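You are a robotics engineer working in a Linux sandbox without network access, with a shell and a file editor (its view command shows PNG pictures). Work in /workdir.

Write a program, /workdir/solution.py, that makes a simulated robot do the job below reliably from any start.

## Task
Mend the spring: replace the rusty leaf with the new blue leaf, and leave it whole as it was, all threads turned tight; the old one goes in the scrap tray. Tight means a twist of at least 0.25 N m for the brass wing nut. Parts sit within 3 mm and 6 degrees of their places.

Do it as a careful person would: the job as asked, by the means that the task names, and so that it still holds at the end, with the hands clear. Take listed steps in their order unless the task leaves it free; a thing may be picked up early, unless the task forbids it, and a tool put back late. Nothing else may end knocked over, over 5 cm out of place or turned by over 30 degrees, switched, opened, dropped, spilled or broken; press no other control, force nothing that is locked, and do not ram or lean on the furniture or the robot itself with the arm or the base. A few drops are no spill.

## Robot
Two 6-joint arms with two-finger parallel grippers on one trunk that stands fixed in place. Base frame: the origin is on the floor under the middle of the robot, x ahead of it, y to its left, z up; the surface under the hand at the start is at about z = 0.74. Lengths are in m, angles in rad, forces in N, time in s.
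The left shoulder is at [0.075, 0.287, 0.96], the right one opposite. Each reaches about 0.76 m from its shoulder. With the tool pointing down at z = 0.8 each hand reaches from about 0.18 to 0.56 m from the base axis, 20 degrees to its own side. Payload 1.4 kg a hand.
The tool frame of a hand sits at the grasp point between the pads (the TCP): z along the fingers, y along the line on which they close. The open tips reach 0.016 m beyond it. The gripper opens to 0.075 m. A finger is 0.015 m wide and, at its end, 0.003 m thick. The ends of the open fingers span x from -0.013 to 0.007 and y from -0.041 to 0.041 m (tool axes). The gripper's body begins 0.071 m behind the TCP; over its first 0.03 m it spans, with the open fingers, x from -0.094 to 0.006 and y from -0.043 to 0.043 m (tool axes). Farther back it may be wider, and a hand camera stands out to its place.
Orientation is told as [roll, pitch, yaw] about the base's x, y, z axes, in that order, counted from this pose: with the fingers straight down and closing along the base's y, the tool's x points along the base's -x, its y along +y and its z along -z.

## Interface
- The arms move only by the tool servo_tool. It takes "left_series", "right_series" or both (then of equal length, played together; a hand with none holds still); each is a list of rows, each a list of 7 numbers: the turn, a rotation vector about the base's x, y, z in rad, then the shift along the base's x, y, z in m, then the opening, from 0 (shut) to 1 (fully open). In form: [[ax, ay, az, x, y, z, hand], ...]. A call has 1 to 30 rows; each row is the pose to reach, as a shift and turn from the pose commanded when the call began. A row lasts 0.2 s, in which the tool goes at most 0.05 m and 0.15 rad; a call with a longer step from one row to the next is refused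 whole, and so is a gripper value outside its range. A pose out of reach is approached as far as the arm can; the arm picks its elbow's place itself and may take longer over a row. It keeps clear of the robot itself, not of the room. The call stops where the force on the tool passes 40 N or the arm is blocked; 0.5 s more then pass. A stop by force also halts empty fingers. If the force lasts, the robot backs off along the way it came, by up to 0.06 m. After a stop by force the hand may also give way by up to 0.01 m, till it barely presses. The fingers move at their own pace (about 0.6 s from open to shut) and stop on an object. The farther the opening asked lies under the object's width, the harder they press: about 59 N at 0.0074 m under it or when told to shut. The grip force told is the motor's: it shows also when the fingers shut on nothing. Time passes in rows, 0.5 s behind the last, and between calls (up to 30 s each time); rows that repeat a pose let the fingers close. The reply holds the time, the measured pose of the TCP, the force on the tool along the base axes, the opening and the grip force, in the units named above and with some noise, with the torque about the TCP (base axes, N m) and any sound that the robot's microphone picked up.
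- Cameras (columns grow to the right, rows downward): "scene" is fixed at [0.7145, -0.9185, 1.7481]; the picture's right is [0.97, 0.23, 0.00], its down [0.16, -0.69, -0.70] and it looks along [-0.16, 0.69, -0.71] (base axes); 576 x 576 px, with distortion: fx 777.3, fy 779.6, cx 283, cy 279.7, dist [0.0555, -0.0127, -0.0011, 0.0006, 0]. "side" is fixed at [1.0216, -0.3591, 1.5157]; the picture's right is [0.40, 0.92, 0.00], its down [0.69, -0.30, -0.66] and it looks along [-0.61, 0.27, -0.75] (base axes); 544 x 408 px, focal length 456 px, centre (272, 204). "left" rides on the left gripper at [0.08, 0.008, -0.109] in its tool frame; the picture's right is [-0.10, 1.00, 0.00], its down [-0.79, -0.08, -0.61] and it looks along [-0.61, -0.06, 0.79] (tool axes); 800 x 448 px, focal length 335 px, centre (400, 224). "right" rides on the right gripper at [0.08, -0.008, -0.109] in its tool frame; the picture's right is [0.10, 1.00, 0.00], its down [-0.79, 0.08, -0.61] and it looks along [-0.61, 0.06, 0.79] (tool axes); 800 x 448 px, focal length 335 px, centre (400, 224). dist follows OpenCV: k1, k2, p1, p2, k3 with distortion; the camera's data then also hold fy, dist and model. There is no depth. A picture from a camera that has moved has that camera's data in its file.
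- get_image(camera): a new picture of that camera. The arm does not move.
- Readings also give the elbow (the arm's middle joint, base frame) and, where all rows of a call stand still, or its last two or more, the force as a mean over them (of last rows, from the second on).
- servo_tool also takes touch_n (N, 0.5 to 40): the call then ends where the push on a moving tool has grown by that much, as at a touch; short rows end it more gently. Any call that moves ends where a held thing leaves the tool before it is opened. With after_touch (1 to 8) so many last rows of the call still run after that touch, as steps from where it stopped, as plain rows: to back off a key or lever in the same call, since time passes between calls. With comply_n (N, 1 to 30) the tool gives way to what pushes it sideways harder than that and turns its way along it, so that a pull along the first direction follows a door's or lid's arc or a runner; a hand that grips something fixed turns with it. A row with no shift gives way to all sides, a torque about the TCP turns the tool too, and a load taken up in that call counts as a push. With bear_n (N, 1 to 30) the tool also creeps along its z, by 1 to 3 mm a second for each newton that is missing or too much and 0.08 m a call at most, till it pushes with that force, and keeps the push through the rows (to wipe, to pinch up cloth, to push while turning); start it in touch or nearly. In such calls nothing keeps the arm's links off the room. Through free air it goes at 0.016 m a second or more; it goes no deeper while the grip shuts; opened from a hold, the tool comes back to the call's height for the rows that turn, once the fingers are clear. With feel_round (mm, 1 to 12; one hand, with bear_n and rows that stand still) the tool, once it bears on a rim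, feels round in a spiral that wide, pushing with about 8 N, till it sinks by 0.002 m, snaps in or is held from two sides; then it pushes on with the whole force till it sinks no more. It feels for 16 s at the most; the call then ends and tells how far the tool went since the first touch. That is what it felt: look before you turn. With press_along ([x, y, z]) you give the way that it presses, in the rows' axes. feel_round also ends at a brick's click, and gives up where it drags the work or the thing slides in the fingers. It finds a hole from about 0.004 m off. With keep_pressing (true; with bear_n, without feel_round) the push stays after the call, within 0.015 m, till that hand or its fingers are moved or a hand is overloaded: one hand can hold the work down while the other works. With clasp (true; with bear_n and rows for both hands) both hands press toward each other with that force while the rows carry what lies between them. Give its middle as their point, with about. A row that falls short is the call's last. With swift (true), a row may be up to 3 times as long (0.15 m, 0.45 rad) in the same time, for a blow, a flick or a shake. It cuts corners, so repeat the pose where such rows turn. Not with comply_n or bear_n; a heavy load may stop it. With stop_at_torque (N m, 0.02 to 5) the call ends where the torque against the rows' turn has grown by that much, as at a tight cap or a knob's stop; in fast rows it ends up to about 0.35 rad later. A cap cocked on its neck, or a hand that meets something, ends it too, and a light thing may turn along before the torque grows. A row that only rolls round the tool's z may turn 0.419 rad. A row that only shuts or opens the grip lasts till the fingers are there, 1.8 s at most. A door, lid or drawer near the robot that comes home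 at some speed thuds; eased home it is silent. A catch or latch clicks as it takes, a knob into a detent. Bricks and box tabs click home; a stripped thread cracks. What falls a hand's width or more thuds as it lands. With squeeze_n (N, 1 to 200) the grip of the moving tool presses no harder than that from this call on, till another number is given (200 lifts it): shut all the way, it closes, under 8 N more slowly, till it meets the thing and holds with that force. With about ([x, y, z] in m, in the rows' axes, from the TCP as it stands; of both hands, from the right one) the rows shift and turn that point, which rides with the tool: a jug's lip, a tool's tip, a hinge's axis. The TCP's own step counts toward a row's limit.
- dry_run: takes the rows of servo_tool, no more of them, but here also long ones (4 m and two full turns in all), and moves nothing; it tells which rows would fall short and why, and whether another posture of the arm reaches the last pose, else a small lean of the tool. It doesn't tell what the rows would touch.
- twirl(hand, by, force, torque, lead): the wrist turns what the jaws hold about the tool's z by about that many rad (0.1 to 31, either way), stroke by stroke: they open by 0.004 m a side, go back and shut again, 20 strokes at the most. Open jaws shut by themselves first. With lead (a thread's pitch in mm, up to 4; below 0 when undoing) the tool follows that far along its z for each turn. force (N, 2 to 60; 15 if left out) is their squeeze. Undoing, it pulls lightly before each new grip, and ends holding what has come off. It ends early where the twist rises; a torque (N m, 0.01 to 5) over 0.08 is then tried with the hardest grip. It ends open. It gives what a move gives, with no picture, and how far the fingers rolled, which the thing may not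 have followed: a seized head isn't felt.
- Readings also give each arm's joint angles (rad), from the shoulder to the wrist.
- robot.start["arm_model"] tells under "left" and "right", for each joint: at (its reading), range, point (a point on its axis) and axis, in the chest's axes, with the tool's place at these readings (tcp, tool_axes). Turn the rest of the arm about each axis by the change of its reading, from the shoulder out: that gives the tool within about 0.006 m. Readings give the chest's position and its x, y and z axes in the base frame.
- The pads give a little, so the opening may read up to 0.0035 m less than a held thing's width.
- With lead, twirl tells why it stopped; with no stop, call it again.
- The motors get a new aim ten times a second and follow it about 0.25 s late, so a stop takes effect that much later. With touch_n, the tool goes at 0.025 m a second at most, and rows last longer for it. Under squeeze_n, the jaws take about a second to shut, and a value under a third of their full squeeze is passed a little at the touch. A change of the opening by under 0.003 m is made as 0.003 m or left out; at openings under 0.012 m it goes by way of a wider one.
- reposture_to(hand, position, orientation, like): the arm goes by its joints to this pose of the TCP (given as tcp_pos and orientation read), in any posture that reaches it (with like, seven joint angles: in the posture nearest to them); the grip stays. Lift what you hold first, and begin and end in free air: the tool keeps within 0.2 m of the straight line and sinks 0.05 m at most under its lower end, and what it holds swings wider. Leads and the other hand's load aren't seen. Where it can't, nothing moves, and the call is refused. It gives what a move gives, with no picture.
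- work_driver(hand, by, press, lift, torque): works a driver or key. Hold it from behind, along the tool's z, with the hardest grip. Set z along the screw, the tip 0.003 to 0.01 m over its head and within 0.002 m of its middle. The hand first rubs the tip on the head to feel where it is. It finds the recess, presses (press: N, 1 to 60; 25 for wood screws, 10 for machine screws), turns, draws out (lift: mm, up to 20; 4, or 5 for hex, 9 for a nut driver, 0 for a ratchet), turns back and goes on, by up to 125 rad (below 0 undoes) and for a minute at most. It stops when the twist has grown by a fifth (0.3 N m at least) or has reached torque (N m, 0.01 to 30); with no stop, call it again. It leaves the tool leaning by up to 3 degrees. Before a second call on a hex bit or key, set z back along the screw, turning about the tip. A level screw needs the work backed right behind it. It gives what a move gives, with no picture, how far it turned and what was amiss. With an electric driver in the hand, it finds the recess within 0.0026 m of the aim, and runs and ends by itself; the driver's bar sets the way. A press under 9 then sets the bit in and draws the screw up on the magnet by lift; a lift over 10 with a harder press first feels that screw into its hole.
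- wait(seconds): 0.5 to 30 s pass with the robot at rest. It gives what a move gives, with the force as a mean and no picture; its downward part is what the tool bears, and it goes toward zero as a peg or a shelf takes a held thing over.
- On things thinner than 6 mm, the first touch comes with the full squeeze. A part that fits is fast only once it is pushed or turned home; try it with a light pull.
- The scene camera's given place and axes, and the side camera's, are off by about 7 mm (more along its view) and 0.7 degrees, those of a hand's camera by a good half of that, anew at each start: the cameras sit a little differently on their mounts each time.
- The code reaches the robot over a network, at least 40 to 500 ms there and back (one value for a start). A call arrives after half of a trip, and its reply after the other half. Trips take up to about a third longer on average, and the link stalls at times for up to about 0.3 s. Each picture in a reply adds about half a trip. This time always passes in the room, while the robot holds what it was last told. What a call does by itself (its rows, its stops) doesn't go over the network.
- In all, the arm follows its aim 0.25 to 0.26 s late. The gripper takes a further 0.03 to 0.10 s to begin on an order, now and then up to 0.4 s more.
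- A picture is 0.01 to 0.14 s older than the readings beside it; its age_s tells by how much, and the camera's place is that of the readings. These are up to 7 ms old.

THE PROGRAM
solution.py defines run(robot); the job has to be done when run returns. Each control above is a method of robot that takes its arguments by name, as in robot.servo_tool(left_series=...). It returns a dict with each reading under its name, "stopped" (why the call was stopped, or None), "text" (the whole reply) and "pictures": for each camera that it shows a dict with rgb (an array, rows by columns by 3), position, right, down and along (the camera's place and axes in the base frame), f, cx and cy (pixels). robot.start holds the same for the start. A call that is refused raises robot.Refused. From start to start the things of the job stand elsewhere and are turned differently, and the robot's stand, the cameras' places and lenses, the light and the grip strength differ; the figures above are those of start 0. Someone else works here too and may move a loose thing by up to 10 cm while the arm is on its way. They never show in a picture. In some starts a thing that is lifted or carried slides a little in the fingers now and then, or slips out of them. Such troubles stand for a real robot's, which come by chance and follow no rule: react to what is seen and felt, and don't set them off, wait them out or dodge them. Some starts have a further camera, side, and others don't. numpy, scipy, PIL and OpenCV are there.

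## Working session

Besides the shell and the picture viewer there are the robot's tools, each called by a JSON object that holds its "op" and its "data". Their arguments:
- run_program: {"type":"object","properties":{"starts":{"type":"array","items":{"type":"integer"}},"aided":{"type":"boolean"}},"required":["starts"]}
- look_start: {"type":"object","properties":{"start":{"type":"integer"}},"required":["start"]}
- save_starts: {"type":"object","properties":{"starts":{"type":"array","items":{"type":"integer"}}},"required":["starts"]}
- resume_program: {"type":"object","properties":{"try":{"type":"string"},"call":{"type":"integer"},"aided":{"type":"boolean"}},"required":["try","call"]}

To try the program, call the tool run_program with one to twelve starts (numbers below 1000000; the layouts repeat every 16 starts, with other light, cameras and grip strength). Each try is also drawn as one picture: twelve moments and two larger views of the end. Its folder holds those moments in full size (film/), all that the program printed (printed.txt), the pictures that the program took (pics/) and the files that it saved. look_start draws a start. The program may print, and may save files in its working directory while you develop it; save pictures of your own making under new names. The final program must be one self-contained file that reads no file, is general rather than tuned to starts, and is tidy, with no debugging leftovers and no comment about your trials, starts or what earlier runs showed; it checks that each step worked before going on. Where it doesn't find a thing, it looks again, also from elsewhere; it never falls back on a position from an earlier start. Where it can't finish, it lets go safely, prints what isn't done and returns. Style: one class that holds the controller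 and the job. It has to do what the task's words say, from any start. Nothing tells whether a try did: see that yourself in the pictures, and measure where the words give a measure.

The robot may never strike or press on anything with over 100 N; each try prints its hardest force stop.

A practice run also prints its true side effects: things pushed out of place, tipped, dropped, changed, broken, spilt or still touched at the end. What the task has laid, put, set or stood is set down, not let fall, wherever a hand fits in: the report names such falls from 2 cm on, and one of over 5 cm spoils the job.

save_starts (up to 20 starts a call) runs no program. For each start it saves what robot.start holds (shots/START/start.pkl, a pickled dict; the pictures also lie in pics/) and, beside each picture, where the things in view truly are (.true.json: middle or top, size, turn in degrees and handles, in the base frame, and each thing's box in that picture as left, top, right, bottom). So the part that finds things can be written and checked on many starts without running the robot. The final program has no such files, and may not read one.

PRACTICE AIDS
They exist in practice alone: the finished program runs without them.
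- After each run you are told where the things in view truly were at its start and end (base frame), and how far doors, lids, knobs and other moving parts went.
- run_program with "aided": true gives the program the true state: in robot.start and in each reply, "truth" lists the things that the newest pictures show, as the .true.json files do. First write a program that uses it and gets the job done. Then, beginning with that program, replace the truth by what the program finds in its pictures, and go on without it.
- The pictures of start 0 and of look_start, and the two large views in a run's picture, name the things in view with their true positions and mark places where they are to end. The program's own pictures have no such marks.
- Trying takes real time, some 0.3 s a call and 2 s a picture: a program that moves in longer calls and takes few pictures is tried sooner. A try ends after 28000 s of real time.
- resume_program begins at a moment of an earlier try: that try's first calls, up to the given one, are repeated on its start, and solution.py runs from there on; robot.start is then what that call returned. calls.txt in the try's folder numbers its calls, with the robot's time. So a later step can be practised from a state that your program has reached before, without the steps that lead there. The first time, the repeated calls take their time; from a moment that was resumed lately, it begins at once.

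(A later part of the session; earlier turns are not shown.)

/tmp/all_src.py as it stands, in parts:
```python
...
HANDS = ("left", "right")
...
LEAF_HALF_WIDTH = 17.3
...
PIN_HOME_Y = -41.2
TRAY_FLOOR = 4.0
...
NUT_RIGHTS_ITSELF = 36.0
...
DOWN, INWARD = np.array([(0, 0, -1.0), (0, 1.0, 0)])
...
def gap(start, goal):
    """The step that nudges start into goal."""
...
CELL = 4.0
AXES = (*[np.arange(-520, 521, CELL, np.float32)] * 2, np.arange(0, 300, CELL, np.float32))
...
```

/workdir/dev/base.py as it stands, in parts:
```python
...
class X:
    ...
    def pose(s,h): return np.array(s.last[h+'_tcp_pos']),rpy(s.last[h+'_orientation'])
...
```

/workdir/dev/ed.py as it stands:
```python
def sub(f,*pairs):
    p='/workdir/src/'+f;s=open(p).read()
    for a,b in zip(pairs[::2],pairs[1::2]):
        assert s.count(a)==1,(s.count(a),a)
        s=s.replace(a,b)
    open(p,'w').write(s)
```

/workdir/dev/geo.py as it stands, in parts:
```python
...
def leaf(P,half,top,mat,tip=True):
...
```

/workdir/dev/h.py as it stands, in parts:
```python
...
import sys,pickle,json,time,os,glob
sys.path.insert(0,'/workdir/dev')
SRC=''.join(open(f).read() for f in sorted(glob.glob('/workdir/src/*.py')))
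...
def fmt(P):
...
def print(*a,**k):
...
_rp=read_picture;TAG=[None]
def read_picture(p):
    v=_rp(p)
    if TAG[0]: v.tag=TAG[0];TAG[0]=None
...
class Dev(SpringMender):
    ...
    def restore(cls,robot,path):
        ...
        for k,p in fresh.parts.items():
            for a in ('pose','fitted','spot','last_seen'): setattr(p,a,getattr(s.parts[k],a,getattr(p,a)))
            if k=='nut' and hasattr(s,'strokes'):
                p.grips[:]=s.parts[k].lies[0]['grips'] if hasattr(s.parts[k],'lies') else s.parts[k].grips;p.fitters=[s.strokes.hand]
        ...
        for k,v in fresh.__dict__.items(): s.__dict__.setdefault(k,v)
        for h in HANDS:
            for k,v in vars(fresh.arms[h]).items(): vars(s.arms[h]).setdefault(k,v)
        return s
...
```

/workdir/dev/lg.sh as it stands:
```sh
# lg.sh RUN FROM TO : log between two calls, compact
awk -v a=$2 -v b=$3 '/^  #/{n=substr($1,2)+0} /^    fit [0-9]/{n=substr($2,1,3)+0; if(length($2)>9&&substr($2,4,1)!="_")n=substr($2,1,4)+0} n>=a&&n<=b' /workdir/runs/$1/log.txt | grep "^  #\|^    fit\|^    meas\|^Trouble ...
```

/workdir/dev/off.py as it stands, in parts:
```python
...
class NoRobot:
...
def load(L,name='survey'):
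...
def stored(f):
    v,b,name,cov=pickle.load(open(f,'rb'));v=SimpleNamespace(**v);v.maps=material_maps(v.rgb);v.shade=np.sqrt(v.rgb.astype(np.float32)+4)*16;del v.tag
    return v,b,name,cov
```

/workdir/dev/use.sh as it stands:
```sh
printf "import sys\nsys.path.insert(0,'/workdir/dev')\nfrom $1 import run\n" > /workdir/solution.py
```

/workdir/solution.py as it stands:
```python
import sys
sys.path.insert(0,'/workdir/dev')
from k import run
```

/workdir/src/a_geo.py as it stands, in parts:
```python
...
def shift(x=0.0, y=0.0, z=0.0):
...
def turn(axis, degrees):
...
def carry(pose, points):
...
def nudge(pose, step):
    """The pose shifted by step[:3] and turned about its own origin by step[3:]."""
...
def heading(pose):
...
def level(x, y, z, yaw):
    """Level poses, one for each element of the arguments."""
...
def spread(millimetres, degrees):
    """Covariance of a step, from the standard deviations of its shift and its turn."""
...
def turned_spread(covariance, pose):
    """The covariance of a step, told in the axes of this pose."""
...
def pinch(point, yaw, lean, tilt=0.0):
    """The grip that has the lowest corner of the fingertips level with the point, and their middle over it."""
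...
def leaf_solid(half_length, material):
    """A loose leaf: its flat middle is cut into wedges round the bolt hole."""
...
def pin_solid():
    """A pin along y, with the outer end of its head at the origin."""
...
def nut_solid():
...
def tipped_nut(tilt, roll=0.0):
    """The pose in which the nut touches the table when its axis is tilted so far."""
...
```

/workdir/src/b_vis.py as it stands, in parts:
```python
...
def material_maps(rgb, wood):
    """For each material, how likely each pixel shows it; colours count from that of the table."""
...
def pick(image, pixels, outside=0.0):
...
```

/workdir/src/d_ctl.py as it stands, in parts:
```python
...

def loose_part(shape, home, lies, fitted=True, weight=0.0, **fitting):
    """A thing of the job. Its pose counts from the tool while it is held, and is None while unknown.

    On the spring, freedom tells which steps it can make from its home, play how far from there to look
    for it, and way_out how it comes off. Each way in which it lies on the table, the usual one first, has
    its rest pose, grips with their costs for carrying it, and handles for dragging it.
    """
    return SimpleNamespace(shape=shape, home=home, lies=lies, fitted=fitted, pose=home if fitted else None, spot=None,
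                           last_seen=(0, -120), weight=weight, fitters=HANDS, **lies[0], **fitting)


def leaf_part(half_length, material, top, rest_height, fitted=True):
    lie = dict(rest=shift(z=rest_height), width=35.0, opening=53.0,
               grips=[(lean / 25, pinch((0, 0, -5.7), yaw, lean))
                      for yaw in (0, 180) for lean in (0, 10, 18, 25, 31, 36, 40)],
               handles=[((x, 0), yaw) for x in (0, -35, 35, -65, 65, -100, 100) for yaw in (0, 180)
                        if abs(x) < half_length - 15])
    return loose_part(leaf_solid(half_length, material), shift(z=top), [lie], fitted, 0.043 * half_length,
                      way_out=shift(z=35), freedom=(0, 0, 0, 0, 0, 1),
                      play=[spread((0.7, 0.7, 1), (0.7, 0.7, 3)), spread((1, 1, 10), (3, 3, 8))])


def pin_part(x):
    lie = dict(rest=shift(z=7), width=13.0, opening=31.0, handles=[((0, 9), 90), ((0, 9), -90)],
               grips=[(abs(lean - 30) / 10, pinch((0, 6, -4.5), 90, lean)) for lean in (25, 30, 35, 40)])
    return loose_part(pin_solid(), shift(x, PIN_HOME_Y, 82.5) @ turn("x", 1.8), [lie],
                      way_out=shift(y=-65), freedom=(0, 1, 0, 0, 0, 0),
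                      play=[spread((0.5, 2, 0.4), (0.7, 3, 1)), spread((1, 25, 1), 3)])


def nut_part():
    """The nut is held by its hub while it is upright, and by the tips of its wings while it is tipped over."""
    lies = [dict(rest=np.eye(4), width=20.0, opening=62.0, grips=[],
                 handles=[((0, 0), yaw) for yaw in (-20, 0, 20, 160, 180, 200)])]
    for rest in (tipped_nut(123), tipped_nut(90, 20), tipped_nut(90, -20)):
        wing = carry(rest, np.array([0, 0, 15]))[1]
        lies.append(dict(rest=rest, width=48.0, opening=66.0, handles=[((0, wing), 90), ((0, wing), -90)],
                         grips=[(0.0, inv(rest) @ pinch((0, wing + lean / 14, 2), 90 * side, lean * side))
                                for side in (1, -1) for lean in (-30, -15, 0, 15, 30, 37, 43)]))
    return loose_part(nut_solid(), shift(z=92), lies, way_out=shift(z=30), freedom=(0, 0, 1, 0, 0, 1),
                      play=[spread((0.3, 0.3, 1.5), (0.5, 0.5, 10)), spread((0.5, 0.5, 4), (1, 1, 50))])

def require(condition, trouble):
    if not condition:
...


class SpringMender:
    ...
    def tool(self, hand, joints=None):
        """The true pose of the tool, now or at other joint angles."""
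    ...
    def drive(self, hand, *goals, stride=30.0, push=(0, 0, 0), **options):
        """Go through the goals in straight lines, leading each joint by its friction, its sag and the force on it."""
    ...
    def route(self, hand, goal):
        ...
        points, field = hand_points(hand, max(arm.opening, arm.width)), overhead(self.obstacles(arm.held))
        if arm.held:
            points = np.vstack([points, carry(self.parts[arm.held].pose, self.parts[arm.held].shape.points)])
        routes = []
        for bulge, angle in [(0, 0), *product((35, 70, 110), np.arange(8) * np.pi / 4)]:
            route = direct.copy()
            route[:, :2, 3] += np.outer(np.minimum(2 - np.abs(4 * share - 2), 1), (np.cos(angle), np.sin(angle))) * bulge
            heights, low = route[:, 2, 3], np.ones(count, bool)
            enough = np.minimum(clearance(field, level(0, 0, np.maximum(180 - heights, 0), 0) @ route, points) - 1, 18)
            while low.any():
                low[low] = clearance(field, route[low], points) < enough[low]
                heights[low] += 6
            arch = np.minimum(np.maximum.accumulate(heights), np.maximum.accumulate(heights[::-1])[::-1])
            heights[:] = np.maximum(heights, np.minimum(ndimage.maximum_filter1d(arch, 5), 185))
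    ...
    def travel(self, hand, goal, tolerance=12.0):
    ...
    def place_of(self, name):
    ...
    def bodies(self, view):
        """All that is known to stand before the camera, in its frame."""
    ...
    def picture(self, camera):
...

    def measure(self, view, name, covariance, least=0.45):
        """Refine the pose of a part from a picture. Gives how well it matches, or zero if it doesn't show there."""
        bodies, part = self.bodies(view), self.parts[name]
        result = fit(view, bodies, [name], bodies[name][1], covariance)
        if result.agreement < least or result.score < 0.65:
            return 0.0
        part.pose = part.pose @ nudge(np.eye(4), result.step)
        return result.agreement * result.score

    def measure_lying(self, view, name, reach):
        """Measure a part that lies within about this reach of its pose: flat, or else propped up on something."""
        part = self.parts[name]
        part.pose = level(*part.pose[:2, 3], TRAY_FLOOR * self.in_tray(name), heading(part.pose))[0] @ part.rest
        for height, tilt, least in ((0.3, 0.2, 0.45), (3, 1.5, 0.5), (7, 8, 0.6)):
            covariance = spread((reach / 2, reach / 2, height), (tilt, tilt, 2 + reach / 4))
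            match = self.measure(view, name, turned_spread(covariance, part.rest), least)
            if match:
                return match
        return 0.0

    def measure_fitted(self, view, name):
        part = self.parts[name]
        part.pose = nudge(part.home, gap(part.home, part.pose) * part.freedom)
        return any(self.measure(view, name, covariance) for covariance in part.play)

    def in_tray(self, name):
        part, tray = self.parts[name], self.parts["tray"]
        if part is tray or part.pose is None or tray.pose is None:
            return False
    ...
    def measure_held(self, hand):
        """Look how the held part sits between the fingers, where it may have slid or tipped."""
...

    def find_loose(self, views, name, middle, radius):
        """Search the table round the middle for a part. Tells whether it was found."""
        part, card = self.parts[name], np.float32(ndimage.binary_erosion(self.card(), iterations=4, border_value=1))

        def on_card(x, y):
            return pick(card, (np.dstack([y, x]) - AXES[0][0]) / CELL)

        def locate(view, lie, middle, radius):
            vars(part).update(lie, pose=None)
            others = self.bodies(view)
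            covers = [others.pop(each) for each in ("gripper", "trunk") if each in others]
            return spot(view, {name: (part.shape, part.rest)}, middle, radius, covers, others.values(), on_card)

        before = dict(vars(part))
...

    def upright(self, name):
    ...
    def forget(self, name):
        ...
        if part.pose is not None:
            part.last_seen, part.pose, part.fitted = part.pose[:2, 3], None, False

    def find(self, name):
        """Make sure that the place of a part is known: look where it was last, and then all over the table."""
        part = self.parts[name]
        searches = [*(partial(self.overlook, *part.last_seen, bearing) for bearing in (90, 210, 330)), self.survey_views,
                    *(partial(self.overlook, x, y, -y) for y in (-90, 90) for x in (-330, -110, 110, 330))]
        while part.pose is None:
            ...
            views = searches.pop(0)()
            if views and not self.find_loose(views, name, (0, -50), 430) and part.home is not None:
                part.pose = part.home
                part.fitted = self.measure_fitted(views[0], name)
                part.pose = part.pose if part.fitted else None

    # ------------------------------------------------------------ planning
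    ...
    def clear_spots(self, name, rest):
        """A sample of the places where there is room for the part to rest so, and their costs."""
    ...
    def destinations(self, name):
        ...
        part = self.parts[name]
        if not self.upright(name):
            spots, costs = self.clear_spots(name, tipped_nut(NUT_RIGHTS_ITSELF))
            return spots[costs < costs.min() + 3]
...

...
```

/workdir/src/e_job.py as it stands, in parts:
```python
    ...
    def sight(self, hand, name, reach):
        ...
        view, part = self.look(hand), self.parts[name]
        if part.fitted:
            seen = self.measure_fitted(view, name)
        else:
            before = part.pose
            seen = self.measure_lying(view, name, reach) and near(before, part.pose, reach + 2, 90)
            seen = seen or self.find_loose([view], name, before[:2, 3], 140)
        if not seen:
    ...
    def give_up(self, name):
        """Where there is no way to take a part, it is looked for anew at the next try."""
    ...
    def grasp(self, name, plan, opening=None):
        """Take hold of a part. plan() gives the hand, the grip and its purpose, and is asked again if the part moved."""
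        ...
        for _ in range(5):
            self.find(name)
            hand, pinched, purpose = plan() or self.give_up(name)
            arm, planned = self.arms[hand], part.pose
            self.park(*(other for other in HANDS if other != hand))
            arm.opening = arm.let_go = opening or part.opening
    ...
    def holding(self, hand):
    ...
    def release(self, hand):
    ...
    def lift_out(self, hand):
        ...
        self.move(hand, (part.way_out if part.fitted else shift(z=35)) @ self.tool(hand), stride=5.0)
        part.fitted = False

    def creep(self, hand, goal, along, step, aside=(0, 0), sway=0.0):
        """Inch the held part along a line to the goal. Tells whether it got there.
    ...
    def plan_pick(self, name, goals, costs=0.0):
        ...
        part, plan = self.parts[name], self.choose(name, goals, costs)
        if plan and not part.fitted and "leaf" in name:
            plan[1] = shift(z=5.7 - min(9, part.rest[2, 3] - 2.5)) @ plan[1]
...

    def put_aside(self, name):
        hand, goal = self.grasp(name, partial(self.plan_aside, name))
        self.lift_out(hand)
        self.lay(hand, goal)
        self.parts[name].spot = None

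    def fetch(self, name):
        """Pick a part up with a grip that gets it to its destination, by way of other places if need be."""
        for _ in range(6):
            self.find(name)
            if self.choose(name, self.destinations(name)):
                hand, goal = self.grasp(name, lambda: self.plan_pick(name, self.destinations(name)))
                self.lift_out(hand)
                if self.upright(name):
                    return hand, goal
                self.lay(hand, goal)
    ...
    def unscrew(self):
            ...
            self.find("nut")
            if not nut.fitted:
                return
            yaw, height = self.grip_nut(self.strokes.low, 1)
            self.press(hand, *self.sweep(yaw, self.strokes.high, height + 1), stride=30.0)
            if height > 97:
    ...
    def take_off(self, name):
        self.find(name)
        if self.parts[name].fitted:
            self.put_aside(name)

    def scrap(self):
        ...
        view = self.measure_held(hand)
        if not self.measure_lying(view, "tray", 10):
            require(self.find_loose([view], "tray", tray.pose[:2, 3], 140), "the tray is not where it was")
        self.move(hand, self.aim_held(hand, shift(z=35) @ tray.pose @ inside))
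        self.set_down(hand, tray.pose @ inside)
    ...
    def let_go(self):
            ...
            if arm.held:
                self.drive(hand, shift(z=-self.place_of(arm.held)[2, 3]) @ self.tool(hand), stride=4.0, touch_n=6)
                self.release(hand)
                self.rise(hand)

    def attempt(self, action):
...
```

```bash
cd /workdir/dev; cat > /tmp/e.py <<'E'
import sys;sys.path.insert(0,'/workdir/dev')
from ed import sub
s=open('/workdir/src/d_ctl.py').read()
a=s.index('def loose_part');b=s.index('def require')
s=s[:a]+'''def loose_part(shape, home, lies, fitted=True, weight=0.0, **fitting):
    """A thing of the job. Its pose counts from the tool while it is held, and is None while unknown.

    On the spring, freedom bounds the steps that it can make from its home, play tells how far from there to
    look for it, and way_out how it comes off. Each way in which it can lie loose, the usual one first, has
    its rest pose, grips with their costs for carrying it, and handles for dragging it.
    """
    return SimpleNamespace(shape=shape, home=home, lies=lies, fitted=fitted, pose=home if fitted else None, floor=0.0,
                           spot=None, last_seen=shift(y=-120), weight=weight, fitters=HANDS, **lies[0], **fitting)


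def leaf_part(half_length, material, top, rest_height, fitted=True):
    """A leaf is held across its middle, whether it lies arch up or on its back."""
    handles = [((x, 0), yaw) for x in (0, -35, 35, -65, 65, -100, 100) for yaw in (0, 180) if abs(x) < half_length - 15]
    lies = [dict(rest=rest, width=35.0, opening=53.0, handles=handles,
                 grips=[(lean / 25, inv(rest) @ pinch((0, 0, height), yaw, lean))
                        for yaw in (0, 180) for lean in (0, 10, 18, 25, 31, 36, 40)])
            for rest, height in ((shift(z=rest_height), rest_height - 5.7), (turn("x", 180), 2.3))]
    return loose_part(leaf_solid(half_length, material), shift(z=top), lies, fitted, 0.043 * half_length,
                      way_out=shift(z=35), freedom=np.outer((-4, 4), (0, 0, 0, 0, 0, 1)),
                      play=[spread((0.7, 0.7, 1), (0.7, 0.7, 3)), spread((1, 1, 10), (3, 3, 8)),
                            spread((10, 6, 12), (5, 6, 8))])


def pin_part(x):
    lie = dict(rest=shift(z=7), width=13.0, opening=31.0, handles=[((0, 9), 90), ((0, 9), -90)],
               grips=[(abs(lean - 30) / 10, pinch((0, 6, -4.5), 90, lean)) for lean in (25, 30, 35, 40)])
    return loose_part(pin_solid(), shift(x, PIN_HOME_Y, 82.5) @ turn("x", 1.8), [lie],
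                      way_out=shift(y=-65), freedom=np.outer((-40, 0), (0, 1, 0, 0, 0, 0)),
                      play=[spread((0.5, 2, 0.4), (0.7, 3, 1)), spread((1, 25, 1), 3)])


def nut_part():
    """The nut is held by its hub while it is upright, and by the tips of its wings while it is tipped over."""
    lies = [dict(rest=np.eye(4), width=20.0, opening=62.0, grips=[],
                 handles=[((0, 0), yaw) for yaw in (-20, 0, 20, 160, 180, 200)])]
    for rest in (tipped_nut(123), tipped_nut(90, 20), tipped_nut(90, -20)):
        wing = carry(rest, np.array([0, 0, 15]))[1]
        lies.append(dict(rest=rest, width=48.0, opening=66.0, handles=[((0, wing), 90), ((0, wing), -90)],
                         grips=[(0.0, inv(rest) @ pinch((0, wing + lean / 14, 2), 90 * side, lean * side))
                                for side in (1, -1) for lean in (-30, -15, 0, 15, 30, 37, 43)]))
    return loose_part(nut_solid(), shift(z=92), lies, way_out=shift(z=30),
                      freedom=np.array([(0, 0, 0, 0, 0, -4), (0, 0, 10, 0, 0, 4)]),
                      play=[spread((0.3, 0.3, 1.5), (0.5, 0.5, 10)), spread((0.5, 0.5, 4), (1, 1, 50)),
                            spread((1.5, 1.5, 3), (8, 8, 40))])


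'''+s[b:]
open('/workdir/src/d_ctl.py','w').write(s)
sub('d_ctl.py','''        part.pose = level(*part.pose[:2, 3], TRAY_FLOOR * self.in_tray(name), heading(part.pose))[0] @ part.rest
''','''        floor = TRAY_FLOOR if self.in_tray(name) else part.floor
        part.pose = level(*part.pose[:2, 3], floor, heading(part.pose))[0] @ part.rest
''','''        part.pose = nudge(part.home, gap(part.home, part.pose) * part.freedom)
''','''        part.pose = nudge(part.home, np.clip(gap(part.home, part.pose), *part.freedom))
''','''    def find_loose(self, views, name, middle, radius):
        """Search the table round the middle for a part. Tells whether it was found."""
        part, card = self.parts[name], np.float32(ndimage.binary_erosion(self.card(), iterations=4, border_value=1))

        def on_card(x, y):
            return pick(card, (np.dstack([y, x]) - AXES[0][0]) / CELL)

        def locate(view, lie, middle, radius):
            vars(part).update(lie, pose=None)
            others = self.bodies(view)
            covers = [others.pop(each) for each in ("gripper", "trunk") if each in others]
            return spot(view, {name: (part.shape, part.rest)}, middle, radius, covers, others.values(), on_card)
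''','''    def find_loose(self, views, name, middle, radius, floor=0.0):
        """Search round the middle for a part, on the table or on the spring's top. Tells whether it was found."""
        part, card = self.parts[name], np.float32(ndimage.binary_erosion(self.card(), iterations=4, border_value=1))

        def barred(x, y):
            return np.abs(y) > LEAF_HALF_WIDTH + 5 if floor else pick(card, (np.dstack([y, x]) - AXES[0][0]) / CELL)

        def locate(view, lie, middle, radius):
            vars(part).update(lie, pose=None, floor=floor)
            others, body = self.bodies(view), (part.shape, shift(z=floor) @ part.rest)
            covers = [others.pop(each) for each in ("gripper", "trunk") if each in others]
            return spot(view, {name: body}, middle, radius, covers, others.values(), barred)
''','''            part.last_seen, part.pose, part.fitted = part.pose[:2, 3], None, False
''','''            vars(part).update(part.lies[0], last_seen=part.pose, pose=None, fitted=False)

    def find_on_spring(self, view, name):
        """Look whether a part sits in its place or lies loose on top of the spring."""
        part, leaves = self.parts[name], [each for key, each in self.parts.items() if "leaf" in key and each.fitted]
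        part.pose = part.last_seen
        part.fitted = self.measure_fitted(view, name)
        if not part.fitted:
            part.pose = None
        top = max([76.0, *(leaf.home[2, 3] for leaf in leaves)])
        return part.fitted or self.find_loose([view], name, (0, 0), 130, top)
''','''        searches = [*(partial(self.overlook, *part.last_seen, bearing) for bearing in (90, 210, 330)), self.survey_views,
                    *(partial''','''        searches = [*(partial(self.overlook, *part.last_seen[:2, 3], bearing) for bearing in (90, 210, 330)),
                    self.survey_views, *(partial''','''            if views and not self.find_loose(views, name, (0, -50), 430) and part.home is not None:
                part.pose = part.home
                part.fitted = self.measure_fitted(views[0], name)
                part.pose = part.pose if part.fitted else None
''','''            if views and (part.home is None or not self.find_on_spring(views[0], name)):
                self.find_loose(views, name, (0, -50), 430)
''','''        if not self.upright(name):
            spots, costs = self.clear_spots(name, tipped_nut(NUT_RIGHTS_ITSELF))''','''        if name == "nut" and not self.upright(name):
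            spots, costs = self.clear_spots(name, tipped_nut(NUT_RIGHTS_ITSELF))''')
sub('e_job.py','''        part.fitted = False

    def creep''','''        part.fitted, part.floor = False, 0.0

    def creep''','''        if part.fitted:
            self.give_up(name)
        hand, way''','''        if part.fitted or part.floor:
            self.give_up(name)
        hand, way''','''        if plan and not part.fitted and "leaf" in name:''','''        if plan and "leaf" in name and self.upright(name) and not part.fitted:''',
'''                if self.upright(name):
                    return hand, goal''','''                if name != "nut" or self.upright(name):
                    return hand, goal''','''            if not nut.fitted:
                return
            yaw, height = self.grip_nut(self.strokes.low, 1)''','''            if not nut.fitted:
                self.take_off("nut")
                return
            yaw, height = self.grip_nut(self.strokes.low, 1)''','''                    self.lift_out(hand)
                    self.measure_held(hand)
                    self.lay(hand, self.plan_aside("nut")[2])
                    nut.spot = None
                    return
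''','''                    nut.fitted = False
                    self.measure_held(hand)
                    self.lay_aside(hand)
                    return
''','''    def put_aside(self, name):
        hand, goal = self.grasp(name, partial(self.plan_aside, name))
        self.lift_out(hand)
        self.lay(hand, goal)
        self.parts[name].spot = None
''','''    def put_aside(self, name):
        hand, goal = self.grasp(name, partial(self.plan_aside, name))
        self.lift_out(hand)
        self.lay(hand, goal)
        self.parts[name].spot = None

    def lay_aside(self, hand):
        """Find a place for the part in the hand, and lay it there."""
        name = self.arms[hand].held
        plan = self.plan_aside(name)
        require(plan, f"there is no room for the {name}")
        self.travel(hand, self.aim_held(hand, shift(z=30) @ plan[2]))
        self.set_down(hand, plan[2])
        self.parts[name].spot = None
''','''        if self.parts[name].fitted:
            self.put_aside(name)''','''        if self.parts[name].fitted or self.parts[name].floor:
            self.put_aside(name)''','''        self.find(name)
        if self.in_tray(name):
            return
''','''        self.find("tray")
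        self.find(name)
        if self.in_tray(name):
            return
''','''        if not self.measure_lying(view, "tray", 10):
            require(self.find_loose([view], "tray", tray.pose[:2, 3], 140), "the tray is not where it was")
''','''        if not (self.measure_lying(view, "tray", 10) or self.find_loose([view], "tray", tray.pose[:2, 3], 140)):
            self.lay_aside(hand)
            self.forget("tray")
            require(False, "the tray is not where it was")
''','''            if arm.held:
                name, part = arm.held, self.parts[arm.held]
                if self.holding(hand) and not part.fitted:
                    self.rise(hand, 15)
                    goal = self.plan_aside(name)[2]
                    self.travel(hand, self.aim_held(hand, shift(z=35) @ goal))
                    self.set_down(hand, goal)
                    continue
                self.release(hand)
                if not part.fitted:
                    self.forget(name)
''','''            name = arm.held
            if name and self.holding(hand) and not self.parts[name].fitted:
                self.rise(hand, 15)
                self.lay_aside(hand)
            elif name:
                self.release(hand)
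                self.forget(name)
''','''                self.drive(hand, shift(z=-self.place_of(arm.held)[2, 3]) @ self.tool(hand), stride=4.0, touch_n=6)
                self.release(hand)
                self.rise(hand)
''','''                name, place = arm.held, self.place_of(arm.held)
                self.attempt(partial(self.creep, hand, shift(z=-place[2, 3]) @ place, DOWN, 8))
                self.release(hand)
                self.forget(name)
                self.rise(hand)
''')
E
python3 /tmp/e.py
python3 - <<'E'
import re
p='/workdir/dev/h.py';s=open(p).read()
s=s.replace("def read_picture(p):\n    v=_rp(p)","def read_picture(p,*a):\n    v=_rp(p,*a)")
s=s.replace("""            for a in ('pose','fitted','spot','last_seen'): setattr(p,a,getattr(s.parts[k],a,getattr(p,a)))
""","""            for a in ('pose','fitted','spot','last_seen','floor'): setattr(p,a,getattr(s.parts[k],a,getattr(p,a)))
            if np.ndim(p.last_seen)<2: p.last_seen=shift(*p.last_seen)
            if 'leaf' in k: vars(p).update(min(p.lies,key=lambda l:norm(l['rest']-s.parts[k].rest)))
""")
s=s.replace("""        for h in HANDS:
            for k,v in vars(fresh.arms[h])""","""        if not s.woods:
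            for f in glob.glob(os.path.dirname(path)+'/pics/000_*.png'):
                p=json.load(open(f[:-4]+'.json'));p['rgb']=cv2.imread(f)[:,:,::-1];s.woods[f.split('_')[-1][:-4]]=read_picture(p).wood
        for h in HANDS:
            s.arms[h].limits=fresh.arms[h].limits*0+s.arms[h].limits;s.arms[h].limits[0,2]=LEAST_ELBOW
            for k,v in vars(fresh.arms[h])""")
open(p,'w').write(s)
p='/workdir/dev/off.py';s=open(p).read()
s=s.replace("material_maps(v.rgb)","material_maps(v.rgb,getattr(v,'wood',np.float32([.11,-.2,4.9])))")
open(p,'w').write(s)
E
cat > /tmp/t.py <<'E'
import sys;sys.path.insert(0,'/workdir/dev')
from off import *
def fromfile(run,call,cp,name):
    s=Dev.restore(NoRobot(),'/workdir/runs/%s/cp_%s.pkl'%(run,cp))
    v=stored(glob.glob('/workdir/runs/%s/m_%03d_*.pkl'%(run,call))[0])[0]
    s.forget(name);t=time.time()
    print(run,call,'on spring',s.find_on_spring(v,name),'%.1fs'%(time.time()-t),s.parts[name].fitted)
    if s.parts[name].pose is None: print('loose',s.find_loose([v],name,(0,-50),430))
    print('==>',fmt(s.parts[name].pose))
fromfile('040_start307',167,'r165','nut')
fromfile('040_start312',242,'r240','blue leaf')
E
python3 /tmp/t.py 2>&1 | cut -c1-150
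```

```text
    fit  nut n 134 score 0.71 agree 0.30 [0.5 0.1 4.9 | 0.20 0.07 19.35] 0.1s
    meas nut 0.00 (0.0 0.0 92.0 | 0.0 0.0 0.0) 
    fit  nut n 110 score 0.76 agree 0.25 [0.9 -0.2 4.5 | 0.32 -0.55 -96.78] 0.1s
    meas nut 0.00 (0.0 0.0 92.0 | 0.0 0.0 0.0) 
    fit  nut n 101 score 0.79 agree 0.43 [-1.2 0.0 -1.4 | -13.59 13.25 -114.36] 0.1s
    meas nut 0.00 (0.0 0.0 92.0 | 0.0 0.0 0.0) 
    fit  nut n 130 score 0.78 agree 0.41 [-3.3 -8.4 0.0 | -0.00 0.03 24.98] 0.1s
    meas nut 0.00 (-9.0 -3.0 92.0 | 0.0 0.0 168.0) 
    fit  nut n 137 score 0.78 agree 0.36 [-4.2 -6.5 2.6 | -0.01 2.42 24.34] 0.1s
    meas nut 0.00 (-9.0 -3.0 92.0 | 0.0 0.0 168.0) 
    fit  nut n 138 score 0.88 agree 0.60 [-6.3 -7.7 4.6 | -22.72 31.93 3.29] 0.1s
    meas nut 0.53 (-1.3 3.2 96.6 | -24.3 31.7 164.4) 
    fit  nut n 118 score 0.91 agree 0.49 [-3.5 1.6 2.4 | -0.05 0.78 -0.45] 0.1s
    meas nut 0.45 (-4.7 -5.5 107.4 | 122.9 -0.0 -167.1) 
    fit  nut n 118 score 0.79 agree 0.38 [-3.8 1.5 7.7 | 3.19 8.87 -0.11] 0.1s
    meas nut 0.00 (-7.5 -16.5 102.3 | 90.0 -20.0 -168.0) 
    fit  nut n 119 score 0.83 agree 0.45 [-2.1 5.7 5.0 | 3.56 9.44 -3.82] 0.1s
    meas nut 0.00 (-7.5 -16.5 102.3 | 90.0 -20.0 -168.0) 
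    fit  nut n 127 score 0.90 agree 0.55 [-1.2 9.1 5.5 | 22.61 2.71 -15.53] 0.1s
    meas nut 0.00 (-7.5 -16.5 102.3 | 90.0 -20.0 -168.0) 
    fit  nut n 132 score 0.84 agree 0.42 [-4.3 -1.5 10.0 | 4.85 -13.26 -0.02] 0.1s
    meas nut 0.00 (-7.5 -16.5 102.3 | 90.0 20.0 -168.0) 
    fit  nut n 139 score 0.85 agree 0.36 [-4.8 -0.3 8.2 | 0.52 -4.58 -0.38] 0.1s
    meas nut 0.00 (-7.5 -16.5 102.3 | 90.0 20.0 -168.0) 
    fit  nut n 125 score 0.88 agree 0.50 [-5.5 2.0 8.1 | 20.13 6.23 18.58] 0.1s
    meas nut 0.00 (-7.5 -16.5 102.3 | 90.0 20.0 -168.0) 
040_start307 167 on spring True 1.7s False
==> (-1.3 3.2 96.6 | -24.3 31.7 164.4)
    fit  blue leaf n 448 score 0.51 agree 0.31 [0.8 -1.1 -0.6 | -0.14 -0.16 -1.75] 0.3s
    meas blue leaf 0.00 (0.0 0.0 84.0 | 0.0 0.0 0.0) 
    fit  blue leaf n 481 score 0.51 agree 0.20 [0.3 -0.3 5.8 | -1.81 2.18 -2.28] 0.3s
    meas blue leaf 0.00 (0.0 0.0 84.0 | 0.0 0.0 0.0) 
    fit  blue leaf n 458 score 0.51 agree 0.20 [0.0 1.0 2.7 | -3.61 2.89 -1.97] 0.3s
    meas blue leaf 0.00 (0.0 0.0 84.0 | 0.0 0.0 0.0) 
040_start312 242 on spring False 1.1s False
    fit  blue leaf n 320 score 0.93 agree 0.65 [0.8 -1.8 -0.0 | 0.29 -0.03 -2.46] 0.3s
    meas blue leaf 0.61 (7.4 -61.6 17.4 | 0.3 -0.0 -2.5) 
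    fit  blue leaf n 324 score 0.98 agree 0.89 [0.6 1.2 0.4 | 0.02 0.05 1.95] 0.2s
    meas blue leaf 0.87 (7.1 -60.9 -0.4 | -180.0 -0.0 -1.9) 
loose True
==> (7.1 -60.9 -0.4 | -180.0 -0.0 -1.9)
```

```bash
cd /workdir/dev; cat > /tmp/e.py <<'E'
import sys;sys.path.insert(0,'/workdir/dev')
from ed import sub
sub('d_ctl.py','''        """Measure a part that lies within about this reach of its pose: flat, or else propped up on something."""
''','''        """Measure a part that lies within about this reach of its pose: flat, or else propped up on something.

        Where that has led nowhere, a propped part is handled as if it lay flat.
        """
''','''            if match:
                return match
        return 0.0
''','''            if match and self.daring:
                part.pose[:3, :3] = (turn("z", heading(part.pose)) @ part.rest)[:3, :3]
            if match:
                return match
        return 0.0
''')
E
python3 /tmp/e.py; echo "0 0" > drop.txt; cat > from.txt <<'E'
/workdir/runs/040_start307/cp_r165.pkl 4 6
/workdir/runs/040_start314/cp_4.pkl 4 6
E
sh use.sh k; cd ..; tail -3 runs/040_start307/calls.txt | cut -c1-200; ls runs/040_start314/cp_* | tr '\n' ' ' | sed 's/runs.040_start314.//g'
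```

```text
1835 2976.2 s servo_tool
1836 2976.4 s get_image
1837 2981.6 s servo_tool
cp_1.pkl cp_2.pkl cp_3.pkl cp_4.pkl cp_r195.pkl cp_r203.pkl cp_r207.pkl cp_r212.pkl cp_r218.pkl cp_r223.pkl cp_r229.pkl cp_r236.pkl cp_r240.pkl cp_r249.pkl cp_r259.pkl cp_r268.pkl 
```

{"op": "resume_program", "data": {"try": "040_start307", "call": 165}}

```text
start 307: the program ran to its end; ended at 601 s after 61 calls; force stops 0; side effects: none; picture: runs/041_start307/film.png
truly, at the start (base frame, m): long black leaf middle [0.47, 0.258, 0.804], turned -45.0 degrees; blue leaf middle [0.209, 0.439, 0.749], turned -51.0 degrees; short black leaf middle [0.47, 0.258, 0.826], turned -45.0 degrees; red clip pin middle [0.389, 0.33, 0.824], turned -45.0 degrees; red clip pin middle [0.542, 0.177, 0.824], turned -45.0 degrees; brass wing nut middle [0.47, 0.258, 0.844], turned -45.0 degrees; rusty leaf middle [0.47, 0.258, 0.815], turned -45.0 degrees; scrap top [0.566, -0.028, 0.744], turned -45.0 degrees; scrap tray middle [0.566, -0.028, 0.752], turned -45.0 degrees; leaflet middle [0.561, 0.487, 0.873], turned -66.0 degrees
truly, at the end (base frame, m): long black leaf middle [0.47, 0.258, 0.804], turned -45.0 degrees; blue leaf middle [0.209, 0.439, 0.749], turned -51.0 degrees; short black leaf middle [0.408, 0.473, 0.746], turned 120.0 degrees; red clip pin middle [0.289, 0.213, 0.747], turned -165.0 degrees; red clip pin middle [0.461, 0.134, 0.747], turned -60.0 degrees; brass wing nut middle [0.449, 0.171, 0.75], turned -27.0 degrees; rusty leaf middle [0.47, 0.258, 0.815], turned -45.0 degrees; scrap top [0.566, -0.028, 0.744], turned -45.0 degrees; leaflet middle [0.561, 0.487, 0.873], turned -66.0 degrees
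[#167 no hand can get at the nut] [#170 no hand can get at the nut] [#175 no hand can get at the nut] [#184 the nut is not well between the fingers] [#191 no hand can get at the nut] [#204 stopped in row 9 (left hand): the held thing left the tool; the commanded pose is now the ] 4:#209 5:#226 t=600 real=163
```

```bash
cd /workdir; sh dev/lg.sh 041_start307 166 209 150 | grep -v "^fit.*nut\|meas nut 0.00" | head -70; R=runs/041_start307; python3 dev/mont.py m 4 0.45 500,200,1200,800 $(ls $R/ov_1[6789]*.jpg $R/ov_20*.jpg | head -12)
```

```text
#166 l -> (-13 -48 184) off [0.0 -0.3 0.6] F [3 2 0] w 61.9 
fit 167 stand n 1165 s0.88 a0.78 [0.6 -1.7 -0.6 | 0.33 0.00 -0.27]
meas nut 0.43 (-4.1 -5.2 107.4 | 123.0 -0.0 -166.1) 
Trouble: no hand can get at the nut
=== step 4 take off the nut
#169 l -> (-17 -53 184) off [-0.2 -0.8 -1.8] F [-1 -0 -0] w 61.9 
fit 170 stand n 1176 s0.87 a0.78 [-0.0 -0.4 0.2 | 0.06 0.02 -0.00]
meas nut 0.55 (-1.2 2.8 97.6 | -25.4 33.0 163.5) 
meas nut 0.46 (-2.7 -3.6 106.0 | 121.5 -3.5 -163.8) 
meas nut 0.55 (-3.0 -7.2 108.5 | 112.6 -1.4 -160.0) 
Trouble: no hand can get at the nut
=== step 4 take off the nut
#172 l -> (-16 -55 184) off [-0.6 0.1 -0.7] F [ 2 2 -0] w 61.9 
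fit 173 stand n 1162 s0.87 a0.80 [0.1 0.0 0.1 | 0.07 -0.02 0.04]
meas nut 0.74 (0.1 4.2 96.4 | -29.0 37.4 156.8) 
meas nut 0.41 (-4.1 -4.9 107.5 | 123.0 -0.0 -169.0) 
#174 l -> (-1 5 187) off [-1.2 0.1 0.9] F [-2 -2 -0] w 61.9 
fit 175 stand n 837 s0.81 a0.84 [1.9 -1.3 -1.7 | 0.74 -0.10 0.03]
meas nut 0.49 (74.1 -49.5 15.4 | 123.0 0.0 -32.2) 
Trouble: no hand can get at the nut
=== step 4 take off the nut
#177 l -> (49 -92 184) off [0.7 -0.5 0.7] F [4 2 1] w 61.9 
fit 178 stand n 1067 s0.88 a0.82 [-0.1 -0.9 -0.3 | 0.21 -0.02 -0.15]
meas nut 0.37 (-2.3 -4.2 107.5 | 123.0 -0.0 -159.0) 
#179 l -> (-7 7 181) off [-0.9 -0.4 -1.1] F [-3 -2 -0] w 65.7 
fit 180 stand n 1035 s0.88 a0.82 [-2.0 2.4 -0.2 | -0.17 0.12 0.34]
meas nut 0.37 (-5.0 -5.8 107.5 | 122.9 -0.0 -169.8) 
#181 l -> (-7 6 111) off [0.6 0.5 1.4] F [-1 -2 2] w 65.7 
#182 l -> (-7 6 111) off [0.7 0.1 -0.5] F [ 1 -0 1] w 65.7 
#183 open left 0 -> 16.7 f 58
Trouble: the nut is not well between the fingers
#186 open left 66 -> 65.7 f 0
#187 l -> (-10 7 144) off [-2.0 -0.3 -1.3] F [ 0 -0 -2] w 65.7 
=== step 4 take off the nut
#188 l -> (-22 -54 184) off [0.7 1.0 0.8] F [4 2 0] w 59.7 
fit 189 stand n 1166 s0.88 a0.84 [0.1 -0.6 -0.0 | 0.01 -0.04 -0.09]
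meas nut 0.74 (-7.0 -1.9 100.1 | 92.0 14.9 -116.5) 
meas nut 0.40 (-10.5 -8.9 102.3 | 90.0 -19.9 -106.5) 
meas nut 0.63 (-7.5 -3.9 102.3 | 90.1 20.0 -117.9) 
#190 l -> (-19 4 173) off [0.2 0.7 1.5] F [1 0 2] w 65.7 
fit 191 stand n 876 s0.82 a0.80 [1.2 -0.5 -0.1 | 0.43 0.34 0.02]
meas nut 0.46 (23.5 -50.8 0.0 | -0.0 0.0 5.8) 
meas nut 0.46 (26.5 -57.7 15.4 | 123.0 0.0 -152.5) 
Trouble: no hand can get at the nut
=== step 4 take off the nut
#193 l -> (14 -105 184) off [1.1 -0.7 0.7] F [4 2 1] w 59.7 
fit 194 stand n 1178 s0.87 a0.83 [0.0 -0.2 -0.7 | 0.20 0.12 0.04]
#195 l -> (27 -58 190) off [-1.2 -1.5 -0.2] F [-3 -3 -1] w 59.7 
fit 196 stand n 993 s0.89 a0.80 [1.6 0.1 0.5 | -0.42 -0.63 -0.16]
meas nut 0.38 (-19.0 -1.2 92.0 | -0.0 -0.0 69.8) 
meas nut 0.41 (-7.5 -4.1 107.4 | 123.0 0.0 -106.8) 
meas nut 0.59 (-9.1 -1.6 98.8 | 90.5 10.8 -113.6) 
meas nut 0.70 (-7.7 -4.2 102.3 | 89.9 20.0 -117.3) 
#197 l -> (-26 5 180) off [-0.6 1.0 0.5] F [2 2 0] w 65.7 
fit 198 stand n 445 s0.78 a0.70 [-2.9 0.5 -2.9 | 0.27 -0.21 0.20]
meas nut 0.50 (-7.9 -3.6 102.8 | 90.0 19.5 -113.2) 
#199 l -> (-27 5 134) off [0.9 1.7 1.0] F [1 0 2] w 65.7 
fit 200 stand n 701 s0.81 a0.62 [-1.1 1.1 1.3 | -0.26 0.41 -0.02]
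meas nut 0.53 (-7.7 -3.6 101.9 | 90.3 19.3 -111.3) 
#201 l -> (-27 4 109) off [0.7 -0.1 0.2] F [0 0 2] w 65.7 
#202 open left 0 -> 47.1 f 57
#203 l -> (-26 3 143) off [-2.1 -1.8 -4.2] F [-0 -0 -2] w 46.7 
#204 l -> (-0 -164 42) off [-31.4 115.4 105.5] F [-0 -1 -0] w 0.0 stopped in row 9 (left hand): the held thing left the tool; the commanded pose is no
Trouble: stopped in row 9 (left hand): the held thing left the tool; the commanded pose is now the measured one
#206 open left 66 -> 66.1 f 0
#207 l -> (-31 -48 182) off [0.2 0.0 -0.7] F [-0 0 -2] w 66.1 
=== step 4 take off the nut
#208 l -> (-15 -50 190) off [0.6 -0.8 0.5] F [-2 -2 -1] w 60.0 
fit 209 stand n 1178 s0.87 a0.78 [0.6 -1.5 0.2 | -0.08 -0.19 -0.30]
meas nut 0.68 (51.3 -86.4 0.9 | 100.2 -7.1 -163.4) 
```

View /workdir/view/m.png

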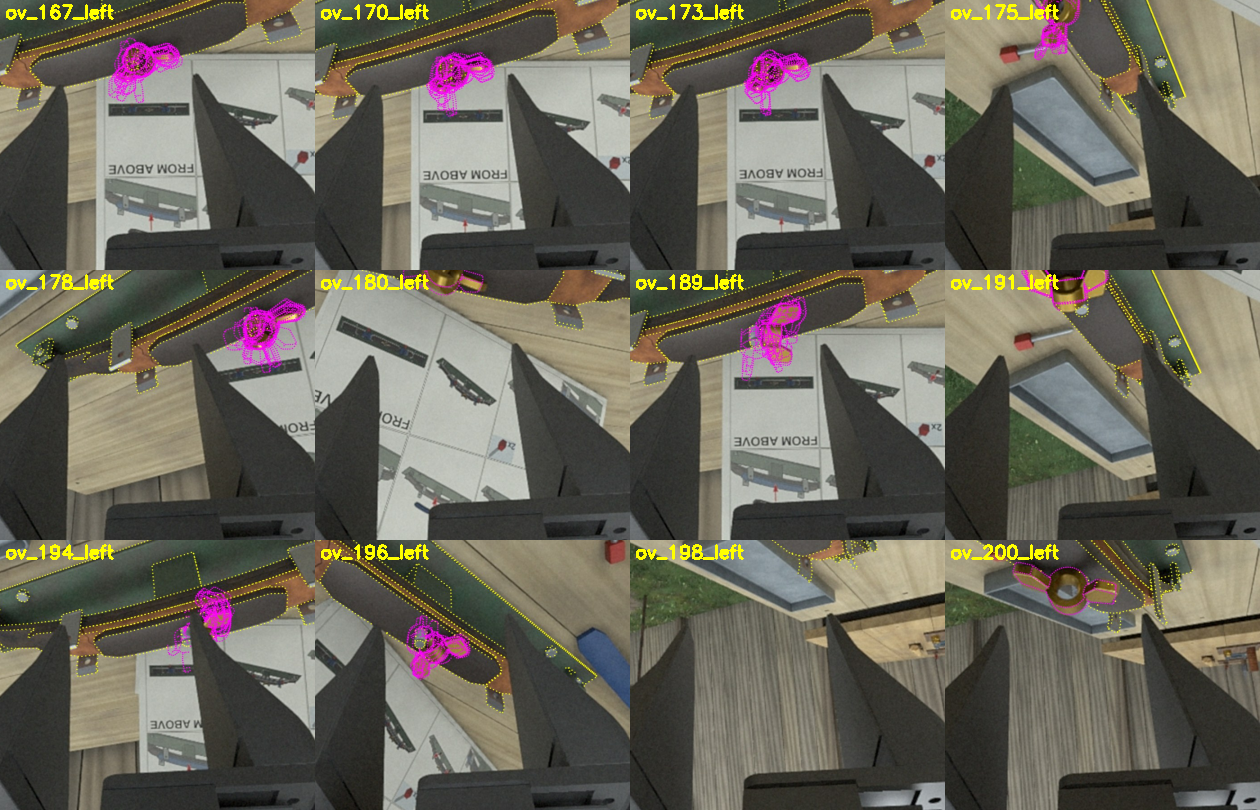

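```bash
cd /workdir/dev; cat > /tmp/e.py <<'E'
import sys;sys.path.insert(0,'/workdir/dev')
from ed import sub
s=open('/workdir/src/d_ctl.py').read()
a=s.index('    def measure(self');b=s.index('    def measure_fitted')
s=s[:a]+'''    def measure(self, view, name, covariance, least=0.45):
        """Refine the pose of a part from a picture. Gives how well it matches, or zero if it doesn't show there."""
        bodies, part = self.bodies(view), self.parts[name]
        result = fit(view, bodies, [name], bodies[name][1], covariance)
        if result.agreement < least or result.score < 0.65:
            return 0.0
        part.pose = part.pose @ nudge(np.eye(4), result.step)
        return result.agreement * result.score

    def measure_lying(self, view, name, reach):
        """Measure a part that lies within about this reach of its pose: flat, or else propped up on something."""
        part = self.parts[name]
        floor = TRAY_FLOOR if self.in_tray(name) else part.floor
        given, flat = part.pose, level(*part.pose[:2, 3], floor, heading(part.pose))[0] @ part.rest
        best = (0.0, flat)
        for pose, height, tilt, worth in ((flat, 0.3, 0.2, 1), (flat, 3, 1.5, 0.87), (given, 7, 8, 0.75), (None, 3, 8, 0.75)):
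            if best[0] < 0.58:
                part.pose = part.pose if pose is None else pose
                covariance = spread((reach / 2, reach / 2, height), (tilt, tilt, 2 + reach / 4))
                match = self.measure(view, name, turned_spread(covariance, part.rest), 0.45 / worth)
                best = max(best, (worth * match, part.pose), key=lambda each: each[0])
        match, part.pose = best
        if self.daring:
            # Where its true tilt has led nowhere, the part is handled as if it lay flat.
            part.pose[:3, :3] = (turn("z", heading(part.pose)) @ part.rest)[:3, :3]
        return match

'''+s[b:]
open('/workdir/src/d_ctl.py','w').write(s)
sub('e_job.py','self.find_loose([view], name, before[:2, 3], 140)','self.find_loose([view], name, before[:2, 3], 140, part.floor)')
E
python3 /tmp/e.py
```

```text
(no output)
```

{"op": "resume_program", "data": {"try": "040_start314", "call": 59}}

```text
start 314: the program ran to its end; ended at 523 s after 144 calls; force stops 0; side effects: none; picture: runs/042_start314/film.png
truly, at the start (base frame, m): long black leaf middle [0.47, 0.046, 0.804], turned -45.0 degrees; blue leaf middle [0.259, 0.111, 0.749], turned -38.0 degrees; short black leaf middle [0.47, 0.046, 0.826], turned -45.0 degrees; red clip pin middle [0.389, 0.118, 0.824], turned -45.0 degrees; red clip pin middle [0.542, -0.035, 0.824], turned -45.0 degrees; brass wing nut middle [0.47, 0.046, 0.844], turned -45.0 degrees; rusty leaf middle [0.47, 0.046, 0.815], turned -45.0 degrees; scrap top [0.566, -0.24, 0.744], turned -45.0 degrees; scrap tray middle [0.566, -0.24, 0.752], turned -45.0 degrees; leaflet middle [0.594, 0.259, 0.873], turned -45.0 degrees
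truly, at the end (base frame, m): long black leaf middle [0.47, 0.046, 0.804], turned -45.0 degrees; blue leaf middle [0.271, 0.068, 0.749], turned -58.0 degrees; short black leaf middle [0.516, 0.135, 0.746], turned -45.0 degrees; red clip pin middle [0.404, -0.091, 0.747], turned -132.0 degrees; red clip pin middle [0.499, -0.289, 0.747], turned -120.0 degrees; brass wing nut middle [0.392, -0.01, 0.752], turned -45.0 degrees; rusty leaf middle [0.47, 0.046, 0.815], turned -45.0 degrees; scrap top [0.566, -0.24, 0.744], turned -45.0 degrees; leaflet middle [0.594, 0.259, 0.873], turned -45.0 degrees; scrap tray middle [0.566, -0.24, 0.752], turned -45.0 degrees
4:#187 5:#203 t=522 real=212
```

```bash
cd /workdir; cat > dev/build.sh <<'E'
cd /workdir; python3 - <<'P'
import glob
open('solution.py','w').write('\n\n\n'.join(open(f).read().strip('\n') for f in sorted(glob.glob('src/[abcd]*.py')))+'\n\n'+open('src/e_job.py').read().strip('\n')+'\n')
P
python3 -c "import solution" && wc -l solution.py; awk 'length>120{print FILENAME": "FNR": "length}' solution.py
E
sh dev/build.sh
```

```text
1805 solution.py
solution.py: 229: 123
solution.py: 623: 121
solution.py: 947: 121
solution.py: 1073: 126
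solution.py: 1188: 126
solution.py: 1384: 121
```

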